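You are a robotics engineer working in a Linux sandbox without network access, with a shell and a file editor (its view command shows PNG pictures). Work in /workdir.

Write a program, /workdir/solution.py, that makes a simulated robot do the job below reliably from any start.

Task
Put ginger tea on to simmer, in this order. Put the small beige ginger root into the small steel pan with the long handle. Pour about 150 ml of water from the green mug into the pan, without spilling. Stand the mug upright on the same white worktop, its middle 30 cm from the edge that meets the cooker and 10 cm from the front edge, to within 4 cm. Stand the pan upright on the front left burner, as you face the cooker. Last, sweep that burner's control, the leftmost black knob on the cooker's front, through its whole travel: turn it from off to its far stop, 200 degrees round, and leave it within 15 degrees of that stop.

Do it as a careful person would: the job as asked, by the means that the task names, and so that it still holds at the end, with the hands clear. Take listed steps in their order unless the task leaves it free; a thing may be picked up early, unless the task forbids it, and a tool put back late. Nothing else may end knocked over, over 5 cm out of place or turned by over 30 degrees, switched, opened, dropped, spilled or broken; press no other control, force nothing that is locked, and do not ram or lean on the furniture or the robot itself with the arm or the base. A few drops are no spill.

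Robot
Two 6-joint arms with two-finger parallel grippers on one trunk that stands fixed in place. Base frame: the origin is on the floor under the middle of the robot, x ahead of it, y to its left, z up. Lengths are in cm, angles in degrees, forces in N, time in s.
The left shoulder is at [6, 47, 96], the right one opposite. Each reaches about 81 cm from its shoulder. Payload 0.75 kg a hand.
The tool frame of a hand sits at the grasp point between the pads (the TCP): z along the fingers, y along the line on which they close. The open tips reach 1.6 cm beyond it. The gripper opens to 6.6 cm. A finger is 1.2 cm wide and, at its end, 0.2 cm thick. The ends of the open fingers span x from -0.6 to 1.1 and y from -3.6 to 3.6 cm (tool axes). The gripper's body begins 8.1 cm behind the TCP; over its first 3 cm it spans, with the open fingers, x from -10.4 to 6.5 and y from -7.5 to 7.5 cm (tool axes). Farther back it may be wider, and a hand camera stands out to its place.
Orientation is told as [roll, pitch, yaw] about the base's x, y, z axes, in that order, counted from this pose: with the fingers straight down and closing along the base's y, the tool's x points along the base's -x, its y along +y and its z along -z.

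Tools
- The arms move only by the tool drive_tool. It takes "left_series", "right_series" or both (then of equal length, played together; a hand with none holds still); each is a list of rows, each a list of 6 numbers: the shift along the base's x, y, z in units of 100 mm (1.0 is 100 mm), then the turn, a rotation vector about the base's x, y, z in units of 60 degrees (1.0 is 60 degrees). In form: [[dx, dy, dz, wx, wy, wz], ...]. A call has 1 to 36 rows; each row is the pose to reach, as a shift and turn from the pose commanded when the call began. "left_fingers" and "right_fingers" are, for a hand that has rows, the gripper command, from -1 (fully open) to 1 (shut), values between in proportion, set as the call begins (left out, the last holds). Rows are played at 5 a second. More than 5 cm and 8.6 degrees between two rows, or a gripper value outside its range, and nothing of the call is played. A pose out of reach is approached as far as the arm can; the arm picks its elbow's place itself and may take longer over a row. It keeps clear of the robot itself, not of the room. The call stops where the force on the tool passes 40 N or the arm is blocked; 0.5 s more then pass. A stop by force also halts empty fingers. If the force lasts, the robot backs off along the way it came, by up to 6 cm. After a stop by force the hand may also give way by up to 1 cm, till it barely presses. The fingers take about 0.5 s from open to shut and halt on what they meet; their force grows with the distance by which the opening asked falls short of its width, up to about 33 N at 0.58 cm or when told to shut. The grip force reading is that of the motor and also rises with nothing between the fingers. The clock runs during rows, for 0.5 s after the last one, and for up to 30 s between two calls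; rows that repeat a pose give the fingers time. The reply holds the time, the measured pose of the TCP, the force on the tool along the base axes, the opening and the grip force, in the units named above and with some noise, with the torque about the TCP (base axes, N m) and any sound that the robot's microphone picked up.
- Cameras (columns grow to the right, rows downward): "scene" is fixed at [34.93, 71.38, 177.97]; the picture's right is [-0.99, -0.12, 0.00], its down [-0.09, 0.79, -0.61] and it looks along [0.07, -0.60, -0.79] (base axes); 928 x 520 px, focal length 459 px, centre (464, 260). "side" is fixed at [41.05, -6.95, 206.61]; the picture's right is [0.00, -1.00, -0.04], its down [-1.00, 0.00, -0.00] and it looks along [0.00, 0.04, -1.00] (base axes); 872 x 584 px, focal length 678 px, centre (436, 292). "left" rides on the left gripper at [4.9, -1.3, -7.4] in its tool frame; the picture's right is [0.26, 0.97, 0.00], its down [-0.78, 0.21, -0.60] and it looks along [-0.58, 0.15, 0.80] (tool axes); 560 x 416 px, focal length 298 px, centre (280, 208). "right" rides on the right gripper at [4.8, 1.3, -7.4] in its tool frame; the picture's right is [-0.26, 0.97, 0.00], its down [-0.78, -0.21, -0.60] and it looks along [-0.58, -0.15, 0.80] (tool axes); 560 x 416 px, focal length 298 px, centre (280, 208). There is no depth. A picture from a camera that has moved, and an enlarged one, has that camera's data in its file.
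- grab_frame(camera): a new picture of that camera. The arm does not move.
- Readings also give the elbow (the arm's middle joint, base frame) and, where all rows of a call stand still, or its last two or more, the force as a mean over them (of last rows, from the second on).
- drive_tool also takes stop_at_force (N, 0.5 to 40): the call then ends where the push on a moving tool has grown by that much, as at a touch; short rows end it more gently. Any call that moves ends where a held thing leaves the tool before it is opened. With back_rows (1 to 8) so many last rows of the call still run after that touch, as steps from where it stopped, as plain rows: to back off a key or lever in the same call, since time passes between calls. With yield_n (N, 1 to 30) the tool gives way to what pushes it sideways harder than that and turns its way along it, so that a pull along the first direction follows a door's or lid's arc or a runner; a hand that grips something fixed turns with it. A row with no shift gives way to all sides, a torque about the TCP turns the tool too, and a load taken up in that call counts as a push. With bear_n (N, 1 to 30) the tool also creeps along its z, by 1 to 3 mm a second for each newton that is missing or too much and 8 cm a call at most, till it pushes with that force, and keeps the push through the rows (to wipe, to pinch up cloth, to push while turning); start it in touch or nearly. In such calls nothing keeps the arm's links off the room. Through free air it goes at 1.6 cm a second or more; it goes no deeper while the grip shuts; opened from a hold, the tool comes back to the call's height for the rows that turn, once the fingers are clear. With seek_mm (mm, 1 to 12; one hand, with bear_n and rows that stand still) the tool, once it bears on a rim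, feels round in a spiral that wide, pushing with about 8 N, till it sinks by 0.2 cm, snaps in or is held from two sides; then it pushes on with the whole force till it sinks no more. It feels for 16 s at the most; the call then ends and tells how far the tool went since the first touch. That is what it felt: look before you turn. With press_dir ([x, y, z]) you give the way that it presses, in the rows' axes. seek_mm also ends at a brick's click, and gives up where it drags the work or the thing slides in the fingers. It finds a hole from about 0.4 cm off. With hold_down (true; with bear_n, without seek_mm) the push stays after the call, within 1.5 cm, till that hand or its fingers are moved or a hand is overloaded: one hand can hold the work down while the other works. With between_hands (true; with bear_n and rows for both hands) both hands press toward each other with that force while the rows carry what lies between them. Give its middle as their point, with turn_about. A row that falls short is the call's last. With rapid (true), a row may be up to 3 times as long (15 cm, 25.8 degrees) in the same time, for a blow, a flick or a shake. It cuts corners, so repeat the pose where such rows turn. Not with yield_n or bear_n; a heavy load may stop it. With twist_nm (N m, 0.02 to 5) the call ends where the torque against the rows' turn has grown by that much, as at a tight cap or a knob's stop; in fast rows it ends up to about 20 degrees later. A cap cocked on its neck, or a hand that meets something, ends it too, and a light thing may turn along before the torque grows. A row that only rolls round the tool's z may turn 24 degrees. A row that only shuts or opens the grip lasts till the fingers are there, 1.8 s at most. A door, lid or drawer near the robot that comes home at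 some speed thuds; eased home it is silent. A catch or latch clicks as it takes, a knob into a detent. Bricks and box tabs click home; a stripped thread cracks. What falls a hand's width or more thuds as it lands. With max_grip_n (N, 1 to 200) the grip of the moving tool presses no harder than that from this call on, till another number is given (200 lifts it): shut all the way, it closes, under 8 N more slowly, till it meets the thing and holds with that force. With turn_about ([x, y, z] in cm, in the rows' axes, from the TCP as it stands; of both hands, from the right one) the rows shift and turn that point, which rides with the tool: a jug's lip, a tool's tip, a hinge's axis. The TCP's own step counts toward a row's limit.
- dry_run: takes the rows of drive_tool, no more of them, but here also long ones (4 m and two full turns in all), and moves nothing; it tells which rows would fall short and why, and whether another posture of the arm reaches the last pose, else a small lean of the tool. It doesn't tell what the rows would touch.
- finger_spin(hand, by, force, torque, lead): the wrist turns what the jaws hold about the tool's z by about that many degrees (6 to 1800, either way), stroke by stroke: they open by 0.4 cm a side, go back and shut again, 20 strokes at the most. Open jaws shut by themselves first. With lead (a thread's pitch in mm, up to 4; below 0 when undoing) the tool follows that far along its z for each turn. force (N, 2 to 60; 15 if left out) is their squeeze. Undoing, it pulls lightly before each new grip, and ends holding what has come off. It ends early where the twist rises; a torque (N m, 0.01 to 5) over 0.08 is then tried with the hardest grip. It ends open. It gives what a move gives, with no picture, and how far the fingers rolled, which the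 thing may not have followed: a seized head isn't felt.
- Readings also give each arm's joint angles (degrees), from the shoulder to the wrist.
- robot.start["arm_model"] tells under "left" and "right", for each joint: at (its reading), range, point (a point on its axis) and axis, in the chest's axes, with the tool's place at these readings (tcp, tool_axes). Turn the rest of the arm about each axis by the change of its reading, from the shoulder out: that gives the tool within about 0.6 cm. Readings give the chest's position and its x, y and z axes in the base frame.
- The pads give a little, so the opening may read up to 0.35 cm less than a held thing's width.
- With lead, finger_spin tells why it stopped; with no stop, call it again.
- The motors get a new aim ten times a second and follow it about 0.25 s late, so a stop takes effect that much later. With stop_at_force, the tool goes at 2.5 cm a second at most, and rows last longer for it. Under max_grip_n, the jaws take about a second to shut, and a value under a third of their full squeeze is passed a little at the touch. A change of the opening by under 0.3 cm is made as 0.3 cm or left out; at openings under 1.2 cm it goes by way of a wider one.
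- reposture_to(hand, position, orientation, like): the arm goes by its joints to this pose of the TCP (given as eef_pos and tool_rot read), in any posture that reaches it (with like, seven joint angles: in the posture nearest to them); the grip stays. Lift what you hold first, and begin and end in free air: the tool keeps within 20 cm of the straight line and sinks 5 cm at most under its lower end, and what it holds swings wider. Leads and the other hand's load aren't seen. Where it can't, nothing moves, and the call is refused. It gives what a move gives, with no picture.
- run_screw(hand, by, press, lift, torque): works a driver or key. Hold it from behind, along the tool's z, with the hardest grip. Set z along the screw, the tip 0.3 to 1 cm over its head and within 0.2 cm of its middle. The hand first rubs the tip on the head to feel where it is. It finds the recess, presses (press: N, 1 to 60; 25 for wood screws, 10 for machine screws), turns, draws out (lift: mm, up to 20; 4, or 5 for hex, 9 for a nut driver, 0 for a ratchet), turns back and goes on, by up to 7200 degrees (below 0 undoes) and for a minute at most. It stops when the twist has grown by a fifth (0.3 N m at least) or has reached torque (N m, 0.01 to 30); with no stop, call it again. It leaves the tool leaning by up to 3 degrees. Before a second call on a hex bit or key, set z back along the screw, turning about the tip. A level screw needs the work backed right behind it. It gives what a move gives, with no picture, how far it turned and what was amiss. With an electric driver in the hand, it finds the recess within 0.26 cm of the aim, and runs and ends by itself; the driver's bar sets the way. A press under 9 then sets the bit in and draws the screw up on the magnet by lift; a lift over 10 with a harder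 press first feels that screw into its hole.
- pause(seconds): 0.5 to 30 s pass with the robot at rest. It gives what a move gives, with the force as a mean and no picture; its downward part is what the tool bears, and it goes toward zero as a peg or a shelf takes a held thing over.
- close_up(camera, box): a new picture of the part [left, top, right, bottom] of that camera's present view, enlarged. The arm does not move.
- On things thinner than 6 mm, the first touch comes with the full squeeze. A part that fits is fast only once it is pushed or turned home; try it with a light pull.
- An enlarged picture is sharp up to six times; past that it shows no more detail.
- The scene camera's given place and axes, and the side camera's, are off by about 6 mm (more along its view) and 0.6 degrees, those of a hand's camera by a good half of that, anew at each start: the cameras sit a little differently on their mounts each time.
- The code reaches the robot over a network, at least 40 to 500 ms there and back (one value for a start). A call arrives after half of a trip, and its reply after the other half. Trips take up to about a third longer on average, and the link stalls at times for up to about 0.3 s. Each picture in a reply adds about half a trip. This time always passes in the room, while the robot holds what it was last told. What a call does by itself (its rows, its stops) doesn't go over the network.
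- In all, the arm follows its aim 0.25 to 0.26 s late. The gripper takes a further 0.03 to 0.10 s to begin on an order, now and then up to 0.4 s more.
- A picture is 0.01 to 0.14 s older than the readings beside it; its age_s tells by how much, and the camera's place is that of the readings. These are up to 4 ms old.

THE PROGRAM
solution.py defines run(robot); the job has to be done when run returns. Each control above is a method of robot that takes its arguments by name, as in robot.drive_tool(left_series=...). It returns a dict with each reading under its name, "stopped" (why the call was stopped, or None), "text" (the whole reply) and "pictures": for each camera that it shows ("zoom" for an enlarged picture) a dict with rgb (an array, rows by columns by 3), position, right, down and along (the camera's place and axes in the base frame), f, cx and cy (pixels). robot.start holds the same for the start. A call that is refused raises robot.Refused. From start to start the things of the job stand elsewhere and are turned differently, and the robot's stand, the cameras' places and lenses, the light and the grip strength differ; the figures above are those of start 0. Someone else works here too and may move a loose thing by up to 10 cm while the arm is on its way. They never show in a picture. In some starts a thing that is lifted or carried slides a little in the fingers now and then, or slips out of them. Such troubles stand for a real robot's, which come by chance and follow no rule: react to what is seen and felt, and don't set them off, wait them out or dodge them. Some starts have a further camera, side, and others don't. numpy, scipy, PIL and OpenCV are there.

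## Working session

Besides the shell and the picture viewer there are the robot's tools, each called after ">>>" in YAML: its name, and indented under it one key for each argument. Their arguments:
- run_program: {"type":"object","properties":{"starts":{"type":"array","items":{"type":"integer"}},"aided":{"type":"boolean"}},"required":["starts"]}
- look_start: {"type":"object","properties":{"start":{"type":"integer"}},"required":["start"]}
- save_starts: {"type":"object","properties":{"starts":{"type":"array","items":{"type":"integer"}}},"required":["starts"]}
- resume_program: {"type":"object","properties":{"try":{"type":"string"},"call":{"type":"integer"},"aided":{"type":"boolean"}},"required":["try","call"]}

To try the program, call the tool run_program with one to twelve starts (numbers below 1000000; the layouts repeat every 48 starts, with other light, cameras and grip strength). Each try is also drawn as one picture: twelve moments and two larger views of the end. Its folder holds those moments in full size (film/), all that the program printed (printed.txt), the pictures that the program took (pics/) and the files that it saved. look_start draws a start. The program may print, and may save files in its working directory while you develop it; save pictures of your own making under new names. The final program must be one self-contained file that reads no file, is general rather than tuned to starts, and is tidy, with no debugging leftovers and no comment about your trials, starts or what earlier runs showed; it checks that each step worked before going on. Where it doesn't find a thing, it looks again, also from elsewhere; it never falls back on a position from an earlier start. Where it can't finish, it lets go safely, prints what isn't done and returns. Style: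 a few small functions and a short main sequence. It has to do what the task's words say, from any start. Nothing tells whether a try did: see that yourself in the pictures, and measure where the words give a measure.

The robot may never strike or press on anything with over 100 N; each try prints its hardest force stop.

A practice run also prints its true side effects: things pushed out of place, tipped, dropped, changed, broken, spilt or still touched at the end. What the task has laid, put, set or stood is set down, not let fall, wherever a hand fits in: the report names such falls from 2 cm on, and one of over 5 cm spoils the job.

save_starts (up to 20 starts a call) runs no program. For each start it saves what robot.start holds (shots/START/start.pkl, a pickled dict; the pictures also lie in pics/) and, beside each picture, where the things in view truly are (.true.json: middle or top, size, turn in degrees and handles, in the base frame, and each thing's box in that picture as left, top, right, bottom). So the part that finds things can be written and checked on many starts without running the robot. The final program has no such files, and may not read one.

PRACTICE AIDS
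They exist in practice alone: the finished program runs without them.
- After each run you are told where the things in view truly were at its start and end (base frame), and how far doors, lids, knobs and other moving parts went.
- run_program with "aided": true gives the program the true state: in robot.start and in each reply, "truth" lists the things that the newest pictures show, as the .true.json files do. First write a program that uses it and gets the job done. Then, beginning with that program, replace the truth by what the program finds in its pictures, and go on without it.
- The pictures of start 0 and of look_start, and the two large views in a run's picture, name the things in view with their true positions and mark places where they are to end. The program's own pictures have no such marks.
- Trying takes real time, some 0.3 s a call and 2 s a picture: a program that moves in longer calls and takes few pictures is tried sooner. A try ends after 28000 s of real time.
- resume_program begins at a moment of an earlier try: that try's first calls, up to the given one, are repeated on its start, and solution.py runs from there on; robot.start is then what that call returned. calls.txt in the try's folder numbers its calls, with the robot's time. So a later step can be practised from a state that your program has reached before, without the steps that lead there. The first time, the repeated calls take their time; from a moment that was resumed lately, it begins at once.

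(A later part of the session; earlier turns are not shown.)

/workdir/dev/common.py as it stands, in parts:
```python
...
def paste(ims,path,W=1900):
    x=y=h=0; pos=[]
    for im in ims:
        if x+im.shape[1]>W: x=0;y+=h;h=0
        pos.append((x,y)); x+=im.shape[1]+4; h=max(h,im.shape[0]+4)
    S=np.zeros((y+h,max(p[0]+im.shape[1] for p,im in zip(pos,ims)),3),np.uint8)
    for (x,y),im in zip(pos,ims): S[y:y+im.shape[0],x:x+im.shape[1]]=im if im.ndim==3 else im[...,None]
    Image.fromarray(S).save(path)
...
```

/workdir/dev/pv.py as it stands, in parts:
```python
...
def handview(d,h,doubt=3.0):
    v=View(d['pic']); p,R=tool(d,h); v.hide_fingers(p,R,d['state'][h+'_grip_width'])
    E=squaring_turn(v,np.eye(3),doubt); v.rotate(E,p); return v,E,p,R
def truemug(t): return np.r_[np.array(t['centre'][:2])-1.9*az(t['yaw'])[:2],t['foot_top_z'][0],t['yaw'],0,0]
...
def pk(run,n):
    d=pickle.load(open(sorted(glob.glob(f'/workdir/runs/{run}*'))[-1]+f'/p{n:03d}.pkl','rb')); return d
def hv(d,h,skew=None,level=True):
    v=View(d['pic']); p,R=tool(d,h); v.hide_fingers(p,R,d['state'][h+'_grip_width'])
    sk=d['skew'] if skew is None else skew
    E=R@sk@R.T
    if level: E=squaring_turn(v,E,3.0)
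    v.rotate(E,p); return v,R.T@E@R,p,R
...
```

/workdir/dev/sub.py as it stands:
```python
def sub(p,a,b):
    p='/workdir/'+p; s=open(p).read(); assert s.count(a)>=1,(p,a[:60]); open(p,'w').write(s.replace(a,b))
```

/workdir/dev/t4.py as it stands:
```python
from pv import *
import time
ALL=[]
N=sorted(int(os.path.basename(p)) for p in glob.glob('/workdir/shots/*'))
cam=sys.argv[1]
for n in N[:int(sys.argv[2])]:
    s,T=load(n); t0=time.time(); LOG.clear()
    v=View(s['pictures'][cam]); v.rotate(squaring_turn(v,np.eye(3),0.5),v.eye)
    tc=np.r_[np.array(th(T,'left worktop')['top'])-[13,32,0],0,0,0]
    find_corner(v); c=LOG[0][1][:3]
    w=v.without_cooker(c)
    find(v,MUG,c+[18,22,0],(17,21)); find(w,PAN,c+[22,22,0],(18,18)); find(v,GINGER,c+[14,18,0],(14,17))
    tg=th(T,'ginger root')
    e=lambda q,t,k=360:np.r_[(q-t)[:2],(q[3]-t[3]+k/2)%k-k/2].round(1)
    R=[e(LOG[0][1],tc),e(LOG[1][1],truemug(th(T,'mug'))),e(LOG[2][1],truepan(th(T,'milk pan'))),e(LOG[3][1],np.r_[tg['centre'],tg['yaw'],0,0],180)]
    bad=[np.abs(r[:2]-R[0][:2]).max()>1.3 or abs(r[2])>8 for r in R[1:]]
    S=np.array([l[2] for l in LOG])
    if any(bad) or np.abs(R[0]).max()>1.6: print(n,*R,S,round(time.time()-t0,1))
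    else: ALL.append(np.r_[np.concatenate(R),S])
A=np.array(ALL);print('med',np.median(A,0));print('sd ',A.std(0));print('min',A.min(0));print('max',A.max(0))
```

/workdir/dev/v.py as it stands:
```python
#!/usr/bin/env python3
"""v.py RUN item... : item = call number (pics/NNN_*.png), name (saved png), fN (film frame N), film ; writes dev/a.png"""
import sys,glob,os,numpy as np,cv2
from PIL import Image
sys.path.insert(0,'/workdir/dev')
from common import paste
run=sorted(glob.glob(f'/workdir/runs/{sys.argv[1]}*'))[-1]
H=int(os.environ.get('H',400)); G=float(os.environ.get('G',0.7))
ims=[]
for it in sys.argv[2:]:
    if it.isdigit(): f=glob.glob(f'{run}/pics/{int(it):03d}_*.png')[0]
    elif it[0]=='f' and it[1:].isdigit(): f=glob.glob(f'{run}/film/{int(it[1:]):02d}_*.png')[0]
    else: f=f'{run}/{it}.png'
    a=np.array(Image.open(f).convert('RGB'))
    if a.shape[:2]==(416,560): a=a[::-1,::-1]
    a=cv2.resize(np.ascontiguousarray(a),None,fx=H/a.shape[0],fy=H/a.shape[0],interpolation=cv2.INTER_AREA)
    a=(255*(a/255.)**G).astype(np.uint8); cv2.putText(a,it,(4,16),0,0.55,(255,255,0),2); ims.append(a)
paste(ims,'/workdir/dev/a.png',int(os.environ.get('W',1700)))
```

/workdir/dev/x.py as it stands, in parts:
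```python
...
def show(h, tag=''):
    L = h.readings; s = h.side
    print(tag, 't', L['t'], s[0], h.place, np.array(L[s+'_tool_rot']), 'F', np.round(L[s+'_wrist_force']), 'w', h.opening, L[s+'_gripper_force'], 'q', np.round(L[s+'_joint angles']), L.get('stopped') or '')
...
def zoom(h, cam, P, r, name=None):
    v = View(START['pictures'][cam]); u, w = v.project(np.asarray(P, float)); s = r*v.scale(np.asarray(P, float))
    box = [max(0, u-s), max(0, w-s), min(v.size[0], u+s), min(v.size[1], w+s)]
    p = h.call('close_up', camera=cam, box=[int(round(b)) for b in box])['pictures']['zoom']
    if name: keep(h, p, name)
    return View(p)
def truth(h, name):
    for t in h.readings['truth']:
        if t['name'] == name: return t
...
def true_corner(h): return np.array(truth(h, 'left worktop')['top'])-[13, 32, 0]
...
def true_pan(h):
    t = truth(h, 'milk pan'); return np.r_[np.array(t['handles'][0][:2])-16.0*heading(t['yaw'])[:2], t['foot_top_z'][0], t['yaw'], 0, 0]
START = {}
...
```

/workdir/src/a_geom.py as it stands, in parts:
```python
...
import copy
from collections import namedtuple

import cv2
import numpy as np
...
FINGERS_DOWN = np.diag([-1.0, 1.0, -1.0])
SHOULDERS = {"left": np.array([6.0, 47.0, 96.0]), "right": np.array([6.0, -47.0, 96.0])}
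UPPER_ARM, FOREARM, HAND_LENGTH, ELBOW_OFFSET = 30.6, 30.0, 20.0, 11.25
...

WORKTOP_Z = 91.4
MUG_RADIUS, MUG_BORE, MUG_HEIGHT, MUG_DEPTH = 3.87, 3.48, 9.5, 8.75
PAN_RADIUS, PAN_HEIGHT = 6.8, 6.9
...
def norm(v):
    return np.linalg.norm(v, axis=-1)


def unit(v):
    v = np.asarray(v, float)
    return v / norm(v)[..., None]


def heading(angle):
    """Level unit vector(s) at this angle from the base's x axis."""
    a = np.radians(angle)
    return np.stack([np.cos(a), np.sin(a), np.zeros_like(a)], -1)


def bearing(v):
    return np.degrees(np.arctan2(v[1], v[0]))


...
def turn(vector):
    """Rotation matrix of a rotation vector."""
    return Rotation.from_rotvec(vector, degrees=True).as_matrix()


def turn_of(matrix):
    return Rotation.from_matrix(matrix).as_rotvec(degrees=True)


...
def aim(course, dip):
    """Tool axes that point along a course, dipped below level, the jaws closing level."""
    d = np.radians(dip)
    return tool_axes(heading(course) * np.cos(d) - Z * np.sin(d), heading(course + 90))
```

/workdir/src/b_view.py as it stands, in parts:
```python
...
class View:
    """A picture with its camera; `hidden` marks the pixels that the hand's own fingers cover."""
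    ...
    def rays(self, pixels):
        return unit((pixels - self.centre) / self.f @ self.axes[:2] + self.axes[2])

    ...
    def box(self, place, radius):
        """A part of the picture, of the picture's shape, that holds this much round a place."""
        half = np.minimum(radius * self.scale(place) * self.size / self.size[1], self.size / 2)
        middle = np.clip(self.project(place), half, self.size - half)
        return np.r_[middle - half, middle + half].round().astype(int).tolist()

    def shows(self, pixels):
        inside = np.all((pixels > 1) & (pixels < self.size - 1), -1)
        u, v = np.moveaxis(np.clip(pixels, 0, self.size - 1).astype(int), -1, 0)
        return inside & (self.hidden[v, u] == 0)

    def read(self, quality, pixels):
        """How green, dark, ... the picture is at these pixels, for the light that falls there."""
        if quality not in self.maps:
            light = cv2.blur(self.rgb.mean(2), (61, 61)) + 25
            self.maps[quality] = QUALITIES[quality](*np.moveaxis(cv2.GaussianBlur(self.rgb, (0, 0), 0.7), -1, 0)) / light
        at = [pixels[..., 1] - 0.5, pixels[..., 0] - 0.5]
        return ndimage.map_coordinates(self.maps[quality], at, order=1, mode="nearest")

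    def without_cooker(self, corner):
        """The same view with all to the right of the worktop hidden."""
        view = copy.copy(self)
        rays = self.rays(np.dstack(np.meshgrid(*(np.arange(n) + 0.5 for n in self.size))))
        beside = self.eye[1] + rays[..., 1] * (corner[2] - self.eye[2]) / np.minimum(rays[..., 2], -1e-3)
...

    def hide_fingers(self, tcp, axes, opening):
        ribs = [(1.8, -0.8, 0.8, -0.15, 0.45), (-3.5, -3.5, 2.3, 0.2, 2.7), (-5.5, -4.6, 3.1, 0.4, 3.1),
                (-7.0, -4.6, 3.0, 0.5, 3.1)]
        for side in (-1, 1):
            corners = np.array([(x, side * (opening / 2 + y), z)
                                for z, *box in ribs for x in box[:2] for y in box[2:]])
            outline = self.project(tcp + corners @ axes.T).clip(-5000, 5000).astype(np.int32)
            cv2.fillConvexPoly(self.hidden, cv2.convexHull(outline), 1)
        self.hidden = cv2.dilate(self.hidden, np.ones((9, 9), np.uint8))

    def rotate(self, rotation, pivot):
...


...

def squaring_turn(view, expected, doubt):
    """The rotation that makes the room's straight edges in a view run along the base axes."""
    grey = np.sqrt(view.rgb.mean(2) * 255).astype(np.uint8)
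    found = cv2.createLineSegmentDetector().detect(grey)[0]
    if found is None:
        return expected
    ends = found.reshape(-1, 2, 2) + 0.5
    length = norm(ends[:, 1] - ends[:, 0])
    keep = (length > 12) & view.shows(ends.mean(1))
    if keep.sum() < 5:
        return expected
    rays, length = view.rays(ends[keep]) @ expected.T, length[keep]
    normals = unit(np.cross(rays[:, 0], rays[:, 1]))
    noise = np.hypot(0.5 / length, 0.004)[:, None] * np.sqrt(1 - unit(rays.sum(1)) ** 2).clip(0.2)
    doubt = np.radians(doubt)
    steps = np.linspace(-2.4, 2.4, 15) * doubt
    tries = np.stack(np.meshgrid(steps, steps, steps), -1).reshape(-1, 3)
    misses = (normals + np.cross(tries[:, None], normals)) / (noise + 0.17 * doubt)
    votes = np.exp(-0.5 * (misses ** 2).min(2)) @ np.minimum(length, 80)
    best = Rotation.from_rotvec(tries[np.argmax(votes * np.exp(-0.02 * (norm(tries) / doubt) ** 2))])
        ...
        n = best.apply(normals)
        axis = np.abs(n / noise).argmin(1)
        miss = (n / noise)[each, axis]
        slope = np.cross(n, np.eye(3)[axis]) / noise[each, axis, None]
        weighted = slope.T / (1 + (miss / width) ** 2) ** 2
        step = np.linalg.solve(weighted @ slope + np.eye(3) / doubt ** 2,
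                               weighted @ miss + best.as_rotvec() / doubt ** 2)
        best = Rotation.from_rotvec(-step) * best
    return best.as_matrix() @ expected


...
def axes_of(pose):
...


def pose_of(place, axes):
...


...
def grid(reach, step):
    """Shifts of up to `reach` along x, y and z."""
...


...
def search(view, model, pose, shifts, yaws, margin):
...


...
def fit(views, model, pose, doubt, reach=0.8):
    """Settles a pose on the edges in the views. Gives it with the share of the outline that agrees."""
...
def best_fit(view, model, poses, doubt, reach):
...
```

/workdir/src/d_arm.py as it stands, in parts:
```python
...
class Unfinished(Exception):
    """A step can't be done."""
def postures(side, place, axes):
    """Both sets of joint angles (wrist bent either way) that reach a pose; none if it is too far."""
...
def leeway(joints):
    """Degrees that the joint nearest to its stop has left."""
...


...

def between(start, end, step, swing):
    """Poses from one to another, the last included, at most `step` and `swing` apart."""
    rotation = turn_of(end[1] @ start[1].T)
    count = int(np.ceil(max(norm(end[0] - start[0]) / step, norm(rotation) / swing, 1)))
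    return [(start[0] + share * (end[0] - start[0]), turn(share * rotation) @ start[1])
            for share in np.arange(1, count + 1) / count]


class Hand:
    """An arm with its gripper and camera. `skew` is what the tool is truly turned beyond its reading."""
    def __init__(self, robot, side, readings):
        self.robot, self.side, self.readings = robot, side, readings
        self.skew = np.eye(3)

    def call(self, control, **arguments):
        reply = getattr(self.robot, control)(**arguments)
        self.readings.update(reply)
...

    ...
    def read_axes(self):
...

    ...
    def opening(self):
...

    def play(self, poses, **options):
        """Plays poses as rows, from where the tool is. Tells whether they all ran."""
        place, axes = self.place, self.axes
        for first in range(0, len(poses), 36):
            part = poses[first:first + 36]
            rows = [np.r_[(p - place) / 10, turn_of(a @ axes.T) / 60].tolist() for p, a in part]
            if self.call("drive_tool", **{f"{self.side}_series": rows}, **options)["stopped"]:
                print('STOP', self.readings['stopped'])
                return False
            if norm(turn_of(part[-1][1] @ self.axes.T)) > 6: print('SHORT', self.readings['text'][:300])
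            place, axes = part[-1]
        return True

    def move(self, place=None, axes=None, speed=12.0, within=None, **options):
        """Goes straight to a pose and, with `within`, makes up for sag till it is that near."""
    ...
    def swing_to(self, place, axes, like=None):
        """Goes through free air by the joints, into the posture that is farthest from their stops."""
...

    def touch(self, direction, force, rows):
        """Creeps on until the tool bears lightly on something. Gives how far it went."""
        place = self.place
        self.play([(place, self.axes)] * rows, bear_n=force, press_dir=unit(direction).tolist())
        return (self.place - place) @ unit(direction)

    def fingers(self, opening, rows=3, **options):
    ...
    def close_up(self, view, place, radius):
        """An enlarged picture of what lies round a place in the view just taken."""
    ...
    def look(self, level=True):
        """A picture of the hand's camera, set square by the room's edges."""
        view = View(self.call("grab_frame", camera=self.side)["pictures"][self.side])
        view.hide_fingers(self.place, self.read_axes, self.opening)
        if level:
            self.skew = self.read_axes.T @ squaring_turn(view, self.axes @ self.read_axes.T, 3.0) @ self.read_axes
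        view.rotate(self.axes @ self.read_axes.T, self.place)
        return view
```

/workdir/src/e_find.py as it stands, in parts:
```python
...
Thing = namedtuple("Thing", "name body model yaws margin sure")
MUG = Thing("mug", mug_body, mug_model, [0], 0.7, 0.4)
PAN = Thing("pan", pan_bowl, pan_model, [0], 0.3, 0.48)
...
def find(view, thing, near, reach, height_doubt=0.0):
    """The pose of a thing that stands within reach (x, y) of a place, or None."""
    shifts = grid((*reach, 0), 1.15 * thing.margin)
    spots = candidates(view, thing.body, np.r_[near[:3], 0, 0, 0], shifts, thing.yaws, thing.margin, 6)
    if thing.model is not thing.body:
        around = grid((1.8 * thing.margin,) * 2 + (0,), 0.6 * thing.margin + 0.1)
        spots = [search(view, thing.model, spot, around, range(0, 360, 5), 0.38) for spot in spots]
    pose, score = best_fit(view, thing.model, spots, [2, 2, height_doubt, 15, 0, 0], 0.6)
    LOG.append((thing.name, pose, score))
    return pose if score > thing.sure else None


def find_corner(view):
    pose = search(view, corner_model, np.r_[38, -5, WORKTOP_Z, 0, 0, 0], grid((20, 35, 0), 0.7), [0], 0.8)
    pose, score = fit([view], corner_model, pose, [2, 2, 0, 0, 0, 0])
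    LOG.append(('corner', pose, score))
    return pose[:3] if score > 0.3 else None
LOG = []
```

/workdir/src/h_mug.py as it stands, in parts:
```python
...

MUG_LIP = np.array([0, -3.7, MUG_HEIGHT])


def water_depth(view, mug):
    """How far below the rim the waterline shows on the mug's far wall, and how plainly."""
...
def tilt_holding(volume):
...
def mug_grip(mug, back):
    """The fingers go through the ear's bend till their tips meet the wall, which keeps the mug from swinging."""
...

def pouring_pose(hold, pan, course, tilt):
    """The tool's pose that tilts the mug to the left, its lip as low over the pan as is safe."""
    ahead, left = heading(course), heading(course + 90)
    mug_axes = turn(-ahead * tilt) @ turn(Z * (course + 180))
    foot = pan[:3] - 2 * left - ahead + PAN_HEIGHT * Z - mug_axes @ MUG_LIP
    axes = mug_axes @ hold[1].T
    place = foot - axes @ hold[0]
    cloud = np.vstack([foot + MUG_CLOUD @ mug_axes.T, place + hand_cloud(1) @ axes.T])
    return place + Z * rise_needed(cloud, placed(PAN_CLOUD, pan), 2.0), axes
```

View /workdir/dev/a.png

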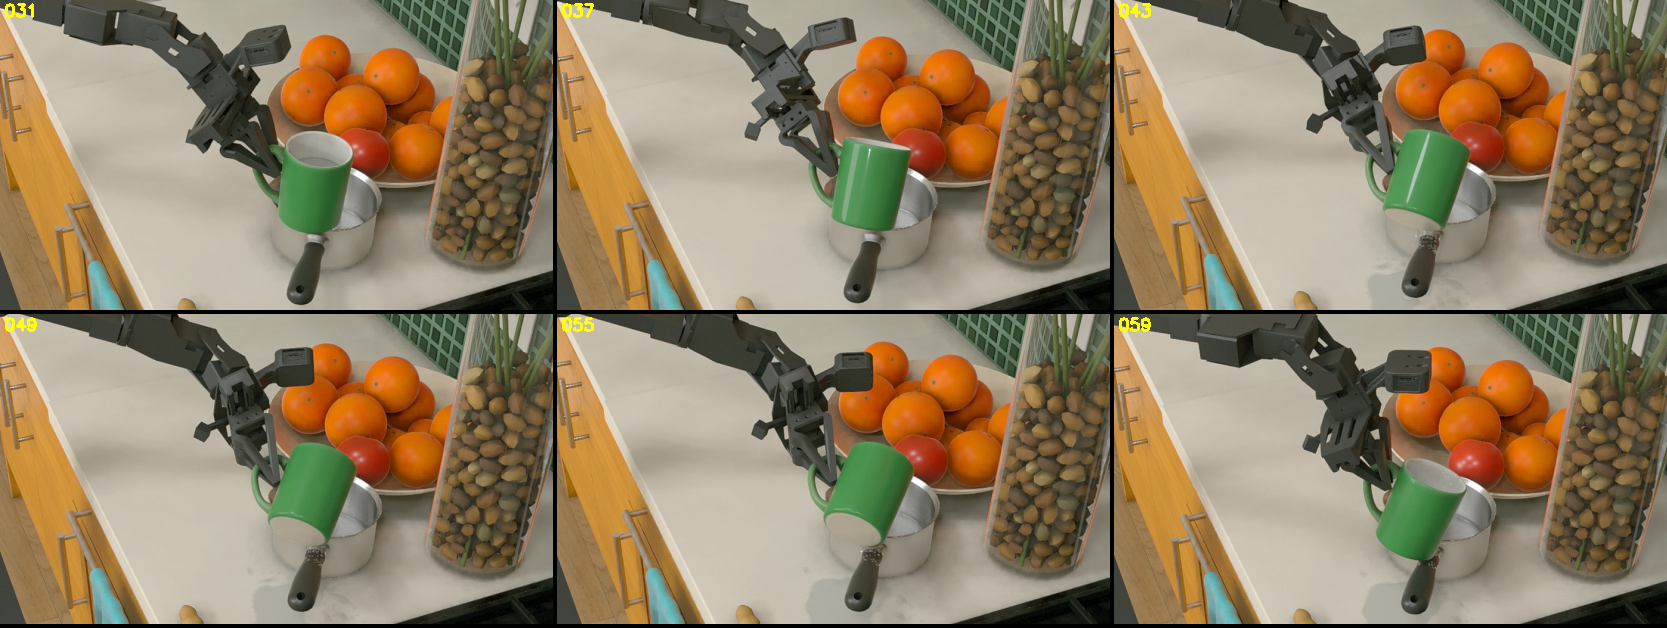

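```bash
cd /workdir/dev; H=330 ./v.py 016 24 36 42 54 58 72
```

```text
(no output)
```

View /workdir/dev/a.png

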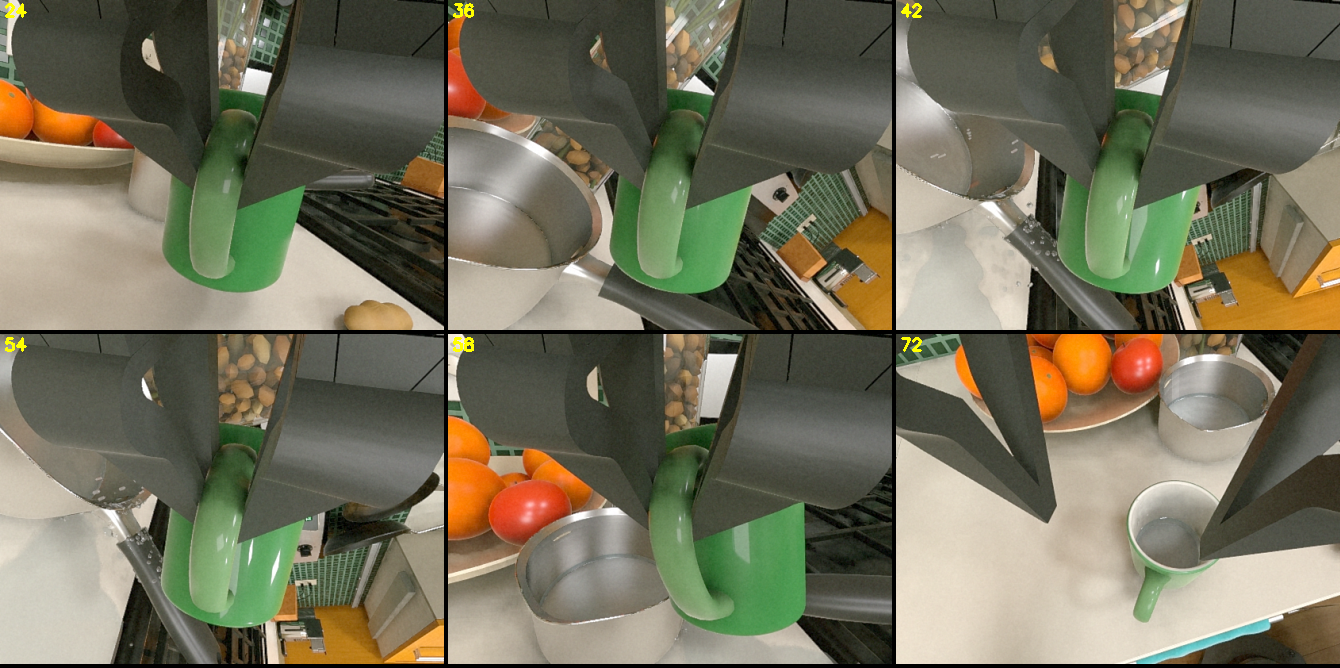

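```bash
cd /workdir/dev; ls ../runs/016_start4/p*.pkl | xargs -n1 basename | tr '\n' ' '; cat > t5.py <<'E'
from pv import *
run=sys.argv[1]; h=sys.argv[2]; ims=[]
for n in map(int,sys.argv[3:]):
    d=pk(run,n); v,sk,p,R=hv(d,h,np.eye(3))
    grey=np.sqrt(v.rgb.mean(2)*255).astype(np.uint8)
    ends=cv2.createLineSegmentDetector().detect(grey)[0].reshape(-1,2,2)+.5
    im=(255*(v.rgb/255)**.7).astype(np.uint8); im[v.hidden>0]//=2
    for e in ends:
        L=norm(e[1]-e[0])
        if L<12 or not v.shows(e.mean(0)): continue
        r=v.rays(e); nn=unit(np.cross(r[0],r[1])); k=np.abs(nn).argmin(); ok=abs(nn[k])<2*np.hypot(.5/L,.004)
        cv2.line(im,tuple(e[0].astype(int)),tuple(e[1].astype(int)),[(255,0,0),(0,255,0),(0,128,255)][k] if ok else (255,255,0),2 if ok else 1)
    print(n,'skew',turn_of(sk),'world',turn_of(R@sk@R.T),'q',d['state'][h+'_joint angles'])
    ims.append(im[::-1,::-1])
paste(ims,'a.png',1700)
E
python3 t5.py 016 left 10 13 17 20 25 30
```

```text
p005.pkl p006.pkl p010.pkl p013.pkl p017.pkl p018.pkl p021.pkl p022.pkl p026.pkl p027.pkl p031.pkl p032.pkl p036.pkl p037.pkl p041.pkl p042.pkl p046.pkl p047.pkl p049.pkl p050.pkl p060.pkl 10 skew [-2.12 -0.39  0.33] world [ 1.31 -1.16  1.31] q [50.5, -26.4, 0.0, 145.9, -46.4, 23.1, 59.4]
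13 skew [0.08 3.16 0.14] world [ 1.68  2.68 -0.17] q [45.5, -19.9, 0.0, 140.3, -41.5, 16.0, 50.3]
17 skew [-6.47  0.38 -3.7 ] world [ 1.54 -0.43  7.29] q [43.8, -16.2, 0.0, 136.1, -36.7, 15.4, 44.4]Traceback (most recent call last):
  File "/workdir/dev/t5.py", line 4, in <module>
    d=pk(run,n); v,sk,p,R=hv(d,h,np.eye(3))
  File "/workdir/dev/pv.py", line 22, in pk
    d=pickle.load(open(sorted(glob.glob(f'/workdir/runs/{run}*'))[-1]+f'/p{n:03d}.pkl','rb')); return d
                  ~~~~^^^^^^^^^^^^^^^^^^^^^^^^^^^^^^^^^^^^^^^^^^^^^^^^^^^^^^^^^^^^^^^^^^^^^^
FileNotFoundError: [Errno 2] No such file or directory: '/workdir/runs/016_start4/p020.pkl'
```

```bash
cd /workdir/dev; python3 t5.py 016 left 10 13 17 26 31 46
```

```text
10 skew [-2.12 -0.39  0.33] world [ 1.31 -1.16  1.31] q [50.5, -26.4, 0.0, 145.9, -46.4, 23.1, 59.4]
13 skew [0.08 3.16 0.14] world [ 1.68  2.68 -0.17] q [45.5, -19.9, 0.0, 140.3, -41.5, 16.0, 50.3]
17 skew [-6.47  0.38 -3.7 ] world [ 1.54 -0.43  7.29] q [43.8, -16.2, 0.0, 136.1, -36.7, 15.4, 44.4]
26 skew [ 5.58 -3.14 -4.  ] world [-7.25  1.84 -1.06] q [33.6, 4.1, 0.0, 95.4, 11.4, 35.3, -11.4]
31 skew [ 1.54  1.28 -0.23] world [-0.46  1.26 -1.5 ] q [25.9, 6.2, 0.0, 95.9, 50.5, 42.6, -30.2]
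46 skew [ 1.58  1.04 -0.2 ] world [-1.34  0.52 -1.25] q [17.0, 15.5, 0.0, 95.5, 78.8, 63.3, -28.6]
```

View /workdir/dev/a.png

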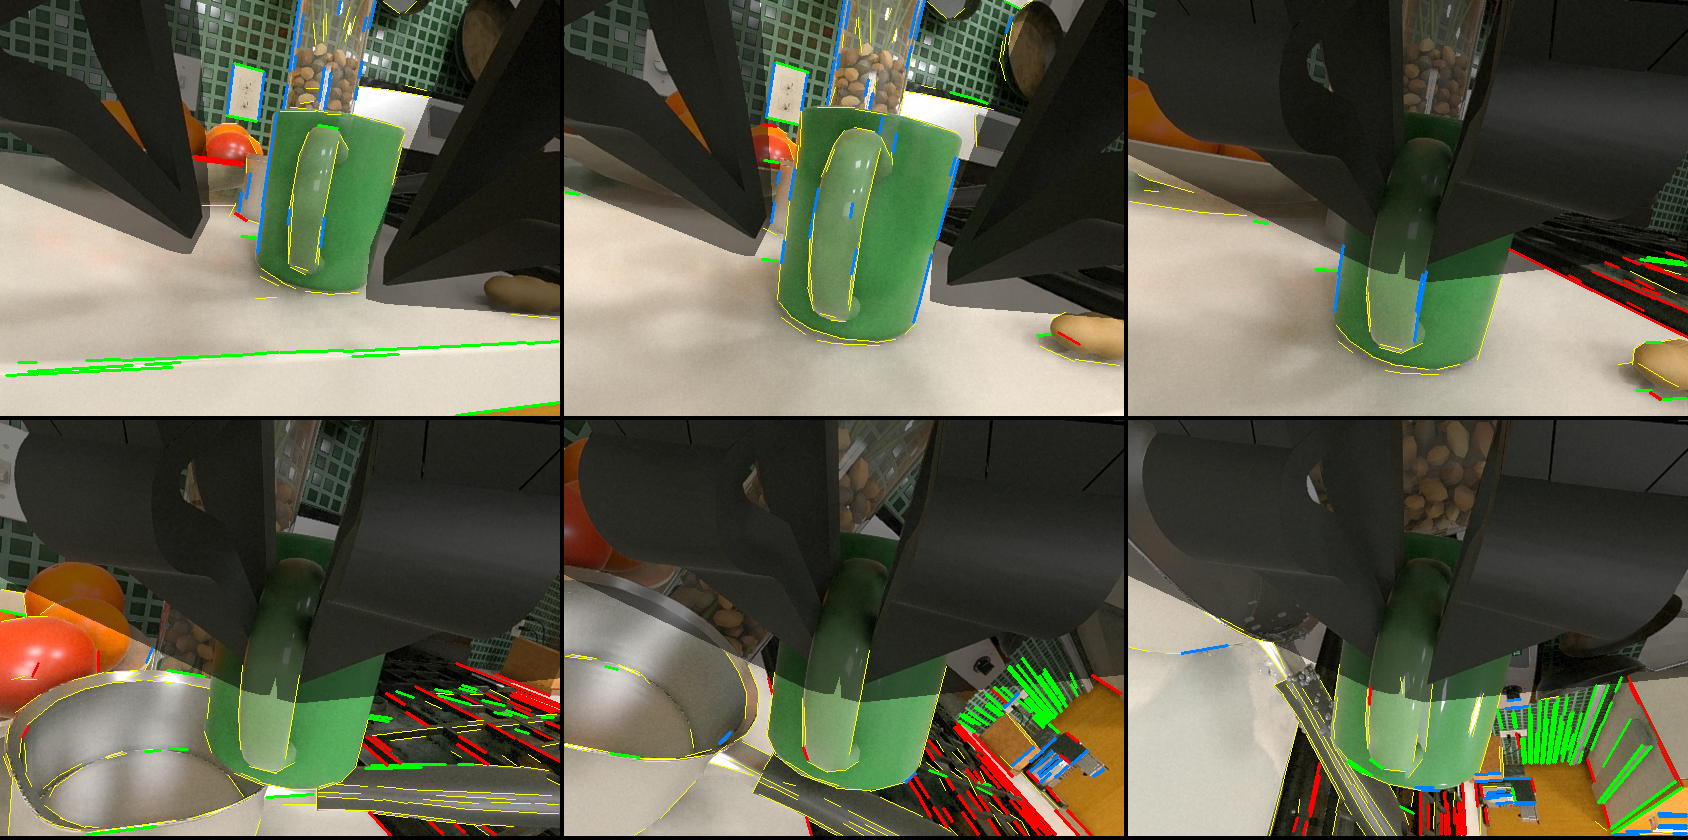

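```bash
cd /workdir
python3 - <<'E'
import sys; sys.path.insert(0,'dev')
from sub import sub
sub('src/b_view.py','''        self.hidden = cv2.dilate(self.hidden, np.ones((9, 9), np.uint8))
''','''        smooth = cv2.medianBlur(self.rgb.astype(np.uint8), 5).astype(float)
        grey = (smooth.max(2) < 150) & (np.ptp(smooth, axis=2) < 12 + 0.33 * smooth.max(2))
        self.hidden = cv2.dilate(cv2.dilate(self.hidden, np.ones((9, 9))) & grey, np.ones((9, 9)))
''')
sub('src/b_view.py','''def squaring_turn(view, expected, doubt):''','''def squaring_turn(view, doubt):''')
sub('src/b_view.py','''        return expected
''','''        return np.eye(3)
''')
sub('src/b_view.py','view.rays(ends[keep]) @ expected.T, length','view.rays(ends[keep]), length')
sub('src/b_view.py','return best.as_matrix() @ expected','return best.as_matrix()')
sub('src/d_arm.py','squaring_turn(view, self.axes @ self.read_axes.T, 3.0)','squaring_turn(view, 3.0)')
sub('src/d_arm.py','''                print('STOP', self.readings['stopped'])
''','''                print('STOP', self.readings['stopped'])  #dbg
''')
sub('src/d_arm.py','''self.readings['text'][:300])''','''self.readings['text'][:200])  #dbg''')
sub('src/d_arm.py','''        self.skew = np.eye(3)

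''','''        self.skew = np.eye(3)
        self.hold = None

''')
sub('src/d_arm.py','''    def play(self''','''    def note_hold(self, pose):
        """Remembers how the thing at this pose sits in the hand."""
        self.hold = self.axes.T @ (pose[:3] - self.place), self.axes.T @ axes_of(pose)

    def held_pose(self, slip=np.eye(3)):
        return pose_of(self.place + self.axes @ slip @ self.hold[0], self.axes @ slip @ self.hold[1])

    def bringing(self, place, axes):
        """The tool's pose that has the held thing at this place, with these axes."""
        tool = axes @ self.hold[1].T
        return place - tool @ self.hold[0], tool

    def play(self''')
sub('src/d_arm.py','''def between(''','''def in_reach(side, place, axes):
    stretch = norm(place - HAND_LENGTH * axes[:, 2] - SHOULDERS[side])
    return stretch < 58.5 and any(leeway(joints) > 5 for joints in postures(side, place, axes))


def first_in_reach(side, poses):
    for pose in poses:
        if in_reach(side, *pose):
            return pose
    raise Unfinished(f"the {side} arm can't reach")


def between(''')
sub('dev/pv.py','E=squaring_turn(v,np.eye(3),doubt)','E=squaring_turn(v,doubt)')
sub('dev/pv.py','E=squaring_turn(v,E,3.0)','E=squaring_turn(v,3.0)')
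sub('dev/t4.py','squaring_turn(v,np.eye(3),0.5)','squaring_turn(v,0.5)')
sub('src/e_find.py','''    LOG.append((thing.name, pose, score))
''','''    LOG.append((thing.name, pose, score))  #dbg
''')
sub('src/e_find.py','''    LOG.append(('corner', pose, score))
''','''    LOG.append(('corner', pose, score))  #dbg
''')
sub('src/e_find.py','LOG = []','LOG = []  #dbg')
sub('src/e_find.py','mug_model, [0], 0.7, 0.4)','mug_model, [0], 0.7, 0.33)')
E
cat > src/f_kitchen.py <<'E'


class Kitchen:
    """The two hands, the fixed cameras, and the worktop's corner at the cooker, from which all is measured."""

    def __init__(self, robot):
        readings = dict(robot.start)
        self.left, self.right = Hand(robot, "left", readings), Hand(robot, "right", readings)
        self.cameras = [name for name in ("scene", "side") if name in robot.start["pictures"]]
        self.corner = None

    def fixed_views(self, place, radius):
        """Each fixed camera's enlarged picture of what lies round a place."""
        for camera in self.cameras:
            whole = View(self.left.call("grab_frame", camera=camera)["pictures"][camera])
            view = View(self.left.call("close_up", camera=camera, box=whole.box(place, radius))["pictures"]["zoom"])
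            view.rotate(squaring_turn(whole, 0.5), view.eye)
            yield view

    def hand_views(self, places):
        """Pictures from the left hand, which looks at each of these places in turn."""
        for place in places:
            self.left.hover(place, 26, 75)
            yield self.left.look()

    def survey(self):
        for hand in (self.left, self.right):
            hand.park()
        ahead = np.array([48.0, 8, WORKTOP_Z])
        for view in chain(self.fixed_views(ahead, 50), self.hand_views([ahead - 15 * Y, ahead])):
            self.corner = find_corner(view)
            if self.corner is not None:
                return
        raise Unfinished("the worktop's corner wasn't found")

    def locate(self, thing):
        """Seeks a thing all over the worktop, from one viewpoint after another."""
        self.left.park()
        middle = self.corner + [18, 22, 0]
        spots = [self.corner + [x, y, 0] for x, y in ((12, 20), (22, 12), (12, 35))]
        for view in chain(self.fixed_views(middle, 30), self.hand_views(spots)):
            pose = find(view.without_cooker(self.corner) if thing is PAN else view, thing, middle, (18, 22))
            if pose is not None:
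                return pose
        raise Unfinished(f"the {thing.name} wasn't found")

    def inspect(self, hand, thing, pose, height, distance, dip):
        """Looks at a thing from above, following it if it has been moved. Gives its pose and the view."""
        for _ in range(5):
            hand.hover(pose[:3] + height * Z, distance, dip)
            view = hand.look()
            seen = find(view.without_cooker(self.corner) if thing is PAN else view, thing, pose, (11, 11), 1.0)
            print('inspect', LOG[-1], turn_of(hand.skew))  #dbg
            if seen is not None and norm(seen[:2] - pose[:2]) < 3:
                return seen, view
            if seen is None:
                hand.park()
            pose = self.locate(thing) if seen is None else np.r_[seen[:2], WORKTOP_Z, seen[3:]]
        raise Unfinished(f"the {thing.name} doesn't show from near by")
E
python3 - <<'E'
import sys; sys.path.insert(0,'/workdir/dev')
from sub import sub
sub('src/a_geom.py','from collections import namedtuple\n','from collections import namedtuple\nfrom itertools import chain\n')
sub('src/d_arm.py','''    def touch(self''','''    def travel(self, place, axes, like=None):
        """Rises clear of the things on the worktop, crosses over, and comes down to a pose."""
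        if self.place[2] < CLEAR_Z - 1:
            self.move(np.r_[self.place[:2], CLEAR_Z])
        self.swing_to(np.r_[place[:2], max(place[2], CLEAR_Z)], axes, like)
        return self.move(place, axes, within=0.6)

    def park(self):
        place = SHOULDERS[self.side] + [22, 0, 20]
        if norm(self.place - place) > 4:
            self.travel(place, FINGERS_DOWN)

    def hover(self, target, distance, dip):
        """Has the camera look at a place from between the fingers, as steeply as the arm can, up to `dip`."""
        course = bearing(target - SHOULDERS[self.side])
        ahead = distance * np.array([-0.11, 0.12 if self.side == "left" else -0.12, 1])
        self.travel(*first_in_reach(self.side, [(target - aim(course, d) @ ahead, aim(course, d))
                                                for d in range(dip, 25, -3)]))

    def touch(self''')
sub('src/a_geom.py','WORKTOP_Z = 91.4','WORKTOP_Z, CLEAR_Z = 91.4, 108.0')
s=open('/workdir/src/h_mug.py').read()
s=s[:s.index('def pouring_pose')].replace('MUG_LIP = np.array([0, -3.7, MUG_HEIGHT])\n\n\n','')
s+='''def measure_water(kitchen, mug):
    """The mug's pose and how many ml it holds."""
    hand = kitchen.left
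    mug, view = kitchen.inspect(hand, MUG, mug, 7, 12, 86)
    zoomed = hand.close_up(view, mug[:3] + 7 * Z, 5)
    mug, score = fit([view, zoomed], mug_model, mug, [1, 1, 1, 5, 0, 0], 0.3)
    depth, plain = water_depth(zoomed, mug)
    print('water', mug, round(score, 2), 'depth', round(depth, 2), round(plain, 2), 'ml', round((MUG_DEPTH - depth) * np.pi * MUG_BORE ** 2))  #dbg
    return mug, (MUG_DEPTH - depth) * np.pi * MUG_BORE ** 2


def see_held(hand, thing, level=False):
    """Notes how the thing sits in the hand now. Gives the view, or None if the thing isn't there."""
    view = hand.look(level)
    slips = [turn(angle * axis) for axis, angle in ((Y, 0), (Y, -10), (Y, -22), (X, 12), (X, -12), (Z, 14), (Z, -14))]
    pose, score = best_fit(view, thing.model, [hand.held_pose(slip) for slip in slips], [0.6, 0.6, 0.6, 4, 6, 6], 0.7)
    old = hand.hold  #dbg
    if score < 0.4:
        print('not held', score)  #dbg
        return None
    hand.note_hold(pose)
    print('held', round(score, 2), 'lean', pose[4:], 'slid', hand.hold[0] - old[0], turn_of(hand.hold[1] @ old[1].T), 'skew', turn_of(hand.skew), true_tilt(hand, thing))  #dbg
    return view


def take_mug(hand, mug):
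    hand.travel(*mug_grip(mug, 6))
    for back in (1.5, None):
        view = hand.look(level=False)
        mug = search(view, mug_body, mug, grid((2, 2, 2), 0.4), [0], 0.4)
        mug, score = fit([view], mug_model, mug, [2, 2, 2, 2, 0, 0], 0.6)
        print('near', mug, round(score, 2))  #dbg
        if back:
            hand.move(*mug_grip(mug, back), speed=5, within=0.3)
    hand.fingers(3.2)
    hand.move(*mug_grip(mug, -0.7), speed=3)
    hand.note_hold(mug)
    hand.fingers(0, rows=5, max_grip_n=200)
    hand.move(hand.place + 3 * Z, speed=3, within=0.6)
    return see_held(hand, MUG)


def pouring_pose(hand, pan, course, tilt, rise=0.0):
    """The mug leans to the left about its lowest edge. That edge is over the pan too, as water runs down to it."""
    ahead, left = heading(course), heading(course + 90)
    axes = turn(-ahead * tilt) @ turn(Z * (course + 180))
    edge = pan[:3] + (OFFSET - 4.7) * left + (PAN_HEIGHT + 1.2 + rise) * Z
    return hand.bringing(edge + MUG_RADIUS * axes[:, 1], axes)


def pour(hand, pan, volume, wanted):
    course = bearing(pan[:3] - SHOULDERS[hand.side])
    ready, last = tilt_holding(volume) - 9, tilt_holding(volume - wanted)
    place, axes = pouring_pose(hand, pan, course, 0, 2)
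    hand.move(np.r_[hand.place[:2], place[2]], speed=6, within=1)
    hand.move(place, axes, speed=7)
    hand.move(*pouring_pose(hand, pan, course, ready, 1.5), speed=8, within=0.8)
    for _ in range(2):
        view = see_held(hand, MUG, level=True)
        pan = search(view, pan_model, pan, grid((2.5, 2.5, 2), 0.35), [0], 0.3)
        pan, score = fit([view], pan_model, pan, [2, 2, 2, 3, 0, 0], 0.5)
        print('pan', pan, round(score, 2), true_pan(hand))  #dbg
        hand.move(*pouring_pose(hand, pan, course, ready), speed=4, within=0.3)
    tilts = np.linspace(ready, last, int((last - ready) / RATE * 5) + 2)[1:]
    hand.play([pouring_pose(hand, pan, course, tilt) for tilt in tilts])
    zoom(hand, 'scene', pan[:3] + 8 * Z, 15)  #dbg
    print('edge', true_edge(hand, course), 'planned', turn(-Z * course) @ (hand.held_pose()[:3] - MUG_RADIUS * axes_of(hand.held_pose())[:, 1] - pan[:3]))  #dbg
    see_held(hand, MUG, level=True)
    hand.move(*pouring_pose(hand, pan, course, last), speed=3)
    hand.call("pause", seconds=2)
    see_held(hand, MUG, level=True)
    print('aimed', ready, last, 'edge', true_edge(hand, course))  #dbg
    hand.play([pouring_pose(hand, pan, course, tilt, min(4, (last - tilt) / 5)) for tilt in np.linspace(last, 0, 20)[1:]])
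    see_held(hand, MUG)


def stand_mug(hand, goal):
    course = bearing(goal - SHOULDERS[hand.side])
    place, axes = hand.bringing(goal + 0.9 * heading(course), turn(Z * (course + 180)))
    hand.move(np.r_[place[:2], hand.place[2]], axes, speed=8)
    hand.move(place + 4 * Z, axes, speed=6, within=0.5)
    hand.move(place + 2 * Z, axes, speed=3)
    show(hand, 'over')  #dbg
    hand.move(place - 2.5 * Z, axes, speed=2, stop_at_force=7)
    show(hand, 'down')  #dbg
    print(hand.place - place, true_tilt(hand, MUG))  #dbg
    mug = hand.held_pose()
    hand.fingers(4, rows=4)
    hand.move(hand.place - 6 * hand.axes[:, 2], speed=5)
    hand.fingers(6.6)
    return mug
'''
open('/workdir/src/h_mug.py','w').write(s)
E
cat >> dev/x.py <<'E'
def true_tilt(h, thing):
    zoom(h, 'scene', h.place+4*h.axes[:, 2], 17); t = truth(h, {'pan': 'milk pan', 'ginger': 'ginger root'}.get(thing.name, thing.name))
    return t and ('true', t['tilt'], t['foot_top_z'][0])
def true_edge(h, course):
    t = truth(h, 'mug'); p = truth(h, 'milk pan')
    if not (t and p): return None
    a = turn(-heading(course)*t['tilt']) @ turn(Z*(course+180))
    return turn(-Z*course) @ (np.array(t['centre'])-a@[1.9, MUG_RADIUS, 4.75]-true_pan(h)[:3])
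E
cat > dev/e11.py <<'E'
OFFSET, RATE = 0, 6
def run(robot):
    START.update(robot.start); K = Kitchen(robot); L = K.left
    K.survey(); print('corner', K.corner, true_corner(L))
    mug, pan = K.locate(MUG), K.locate(PAN); print(LOG[-2:])
    mug, V = measure_water(K, mug)
    take_mug(L, mug)
    pour(L, pan, V, 150)
    mug = stand_mug(L, K.corner+[10, 30, 0])
    mug, V2 = measure_water(K, np.r_[mug[:2], WORKTOP_Z, mug[3], 0, 0]); print('poured', V-V2)
E
dev/mk.sh dev/e11.py
```

```text
built
```

>>> run_program:
  starts: [4]
  aided: true

```text
start 4: the program ran to its end; ended at 78 s after 62 calls; force stops 0; side effects: none; picture: runs/017_start4/film.png
truly, at the start (base frame, cm): ginger root middle [35.0, 9.2, 92.4], turned 86.0 degrees; milk pan middle [51.9, 11.9, 96.3], turned -125.0 degrees; mug middle [38.4, 22.9, 96.1], turned 150.0 degrees; left worktop top [44.0, 33.0, 91.4], turned -90.0 degrees; front left ring top [46.5, -16.5, 94.6], turned -90.0 degrees; front left knob middle [26.8, -12.9, 85.3], turned to 0.0 degrees (shut 0.0, open 200.0); burner cap middle [46.5, -57.5, 92.7], turned -90.0 degrees; back right knob middle [26.8, -50.0, 85.3], turned to 0.0 degrees (shut 0.0, open 200.0); front right knob middle [26.8, -61.1, 85.3], turned to 0.0 degrees (shut 0.0, open 200.0); right hob grate middle [58.2, -54.6, 92.7], turned -90.0 degrees; back left knob middle [26.8, -24.0, 85.3], turned to 0.0 degrees (shut 0.0, open 200.0); burner cap middle [46.5, -16.5, 92.7], turned -90.0 degrees; pink gerbera middle [71.2, 8.6, 115.6], turned -90.0 degrees; left hob grate middle [58.2, -19.4, 92.7], turned -90.0 degrees; apple middle [65.5, 25.2, 97.5], turned -104.0 degrees; pink gerbera middle [71.4, 13.8, 115.3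], turned -90.0 degrees
truly, at the end (base frame, cm): ginger root middle [35.0, 9.2, 92.4], turned 86.0 degrees; milk pan middle [51.9, 11.9, 96.3], turned -125.0 degrees; mug middle [40.5, 32.6, 96.1], turned 148.0 degrees; left worktop top [44.0, 33.0, 91.4], turned -90.0 degrees; front left ring top [46.5, -16.5, 94.6], turned -90.0 degrees; front left knob middle [26.8, -12.9, 85.3], turned to 0.0 degrees (shut 0.0, open 200.0); apple middle [65.5, 25.2, 97.5], turned -104.0 degrees; orange middle [64.9, 39.8, 98.0], turned -54.0 degrees; burner cap middle [46.5, -57.5, 92.7], turned -90.0 degrees; back right knob middle [26.8, -50.0, 85.3], turned to 0.0 degrees (shut 0.0, open 200.0); orange middle [68.3, 32.4, 98.3], turned -51.0 degrees; front right knob middle [26.8, -61.1, 85.3], turned to 0.0 degrees (shut 0.0, open 200.0); utensil drawer middle [52.4, 33.4, 77.4], slid to 0.0 (shut 0.0, open 40.0); orange middle [70.2, 45.9, 99.2], turned -110.0 degrees; orange middle [72.4, 22.7, 97.7], turned -91.0 degrees; right hob grate middle [58.2, -54.6, 92.7], turned -90.0 degrees
truly, parts that move: front left knob turns from 0 (shut) to 200 (open) degrees: 0 at the start, 0 to 0 on the way, 0 at the end; back right knob turns from 0 (shut) to 200 (open) degrees: 0 at the start, 0 to 0 on the way, 0 at the end; front right knob turns from 0 (shut) to 200 (open) degrees: 0 at the start, 0 to 0 on the way, 0 at the end; back left knob turns from 0 (shut) to 200 (open) degrees: 0 at the start, 0 to 0 on the way, 0 at the end; utensil drawer slides from 0 (shut) to 400 (open) mm: 0 at the start, 0 to 0 on the way, 0 at the end
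corner [31.26  1.61 91.4 ] [31.   1.  91.4]
[('mug', array([ 39.93,  22.82,  91.4 , 150.62,   0.  ,   0.  ]), np.float64(0.5184302280586476)), ('pan', array([ 56.75,  18.78,  91.4 , 234.71,   0.  ,   0.  ]), np.float64(0.649812237245922))]
inspect ('mug', array([ 40.18,  21.11,  91.4 , 149.64,   0.  ,   0.  ]), np.float64(0.4905326997927789)) [1.06 1.94 0.49]
water [ 40.16  21.12  91.53 149.62   0.     0.  ] 0.41 depth 3.53 0.52 ml 199
near [ 39.01  20.36  92.12 149.62   0.     0.  ] 0.68
near [ 39.34  20.49  92.1  149.62   0.     0.  ] 0.69
held 0.68 lean [-0.61 -0.33] slid [-0.75 -0.29  0.85] [ 0.15 -0.89 -0.15] skew [1.06 1.94 0.49] ('true', 1, 94.2)
held 0.77 lean [-33.02  15.86] slid [ 0.03 -0.02  0.07] [-0.01 -0.34  0.16] skew [ 0.92  1.5  -0.31] ('true', 37, 101.1)
pan [ 56.46  17.51  92.17 234.33   0.     0.  ] 0.36 [  56.48   17.81   91.4  -125.      0.      0.  ]
held 0.76 lean [-31.86  17.49] slid [ 0.01 -0.02  0.04] [ 0.07 -0.03 -0.05] skew [ 0.94  1.3  -0.31] ('true', 37, 99.6)
pan [ 56.54  17.52  92.05 234.59   0.     0.  ] 0.36 [  56.48   17.81   91.4  -125.      0.      0.  ]
edge [ 0.41 -4.59  9.91] planned [ 0.44 -4.62  9.  ]
held 0.86 lean [-65.62  32.01] slid [0.   0.09 0.07] [ 0.08 -0.25  0.18] skew [ 1.85  0.32 -0.04] ('true', 73, 101.2)
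held 0.84 lean [-63.7   36.53] slid [0.01 0.01 0.03] [-0.3   0.24  0.03] skew [ 1.72  0.67 -0.12] ('true', 74, 100.0)
aimed 36.371875590928234 73.091144584845 edge [-0.04 -4.7   8.77]
held 0.65 lean [-2.15  3.04] slid [-0.05 -0.09  0.09] [-4.79  0.35 -9.62] skew [ 1.72  0.67 -0.12] ('true', 5, 102.7)
over t 65.6 l [ 37.47  34.33 100.  ] [  6.2 -44.1 -36.3] F [-1.  2.  5.] w 0.83 32.9 q [ 18. -26.   0. 138.  16.  25. -28.] 
STOP stopped in row 7 (left hand): the force on the tool changed by as much as was asked; the commanded pose now lies on the row's line, as far along as the tool got
down t 67.7 l [37.51 34.14 98.24] [  5.1 -45.  -35.6] F [-2. -1. -6.] w 0.83 32.4 q [ 18. -24.   0. 141.  22.  20. -34.] stopped in row 7 (left hand): the force on the tool changed by as much as was asked; the commanded pose now lies on the row's line, as far along as the tool got
[ 0.19 -0.21  0.53] ('true', 2, 91.3)
inspect ('mug', array([ 41.98,  31.1 ,  91.54, 149.57,   0.  ,   0.  ]), np.float64(0.439826012617491)) [ 1.31  3.42 -1.71]
water [ 41.96  31.09  91.63 149.43   0.     0.  ] 0.4 depth 8.08 0.32 ml 26
poured 173.1090437077541
```

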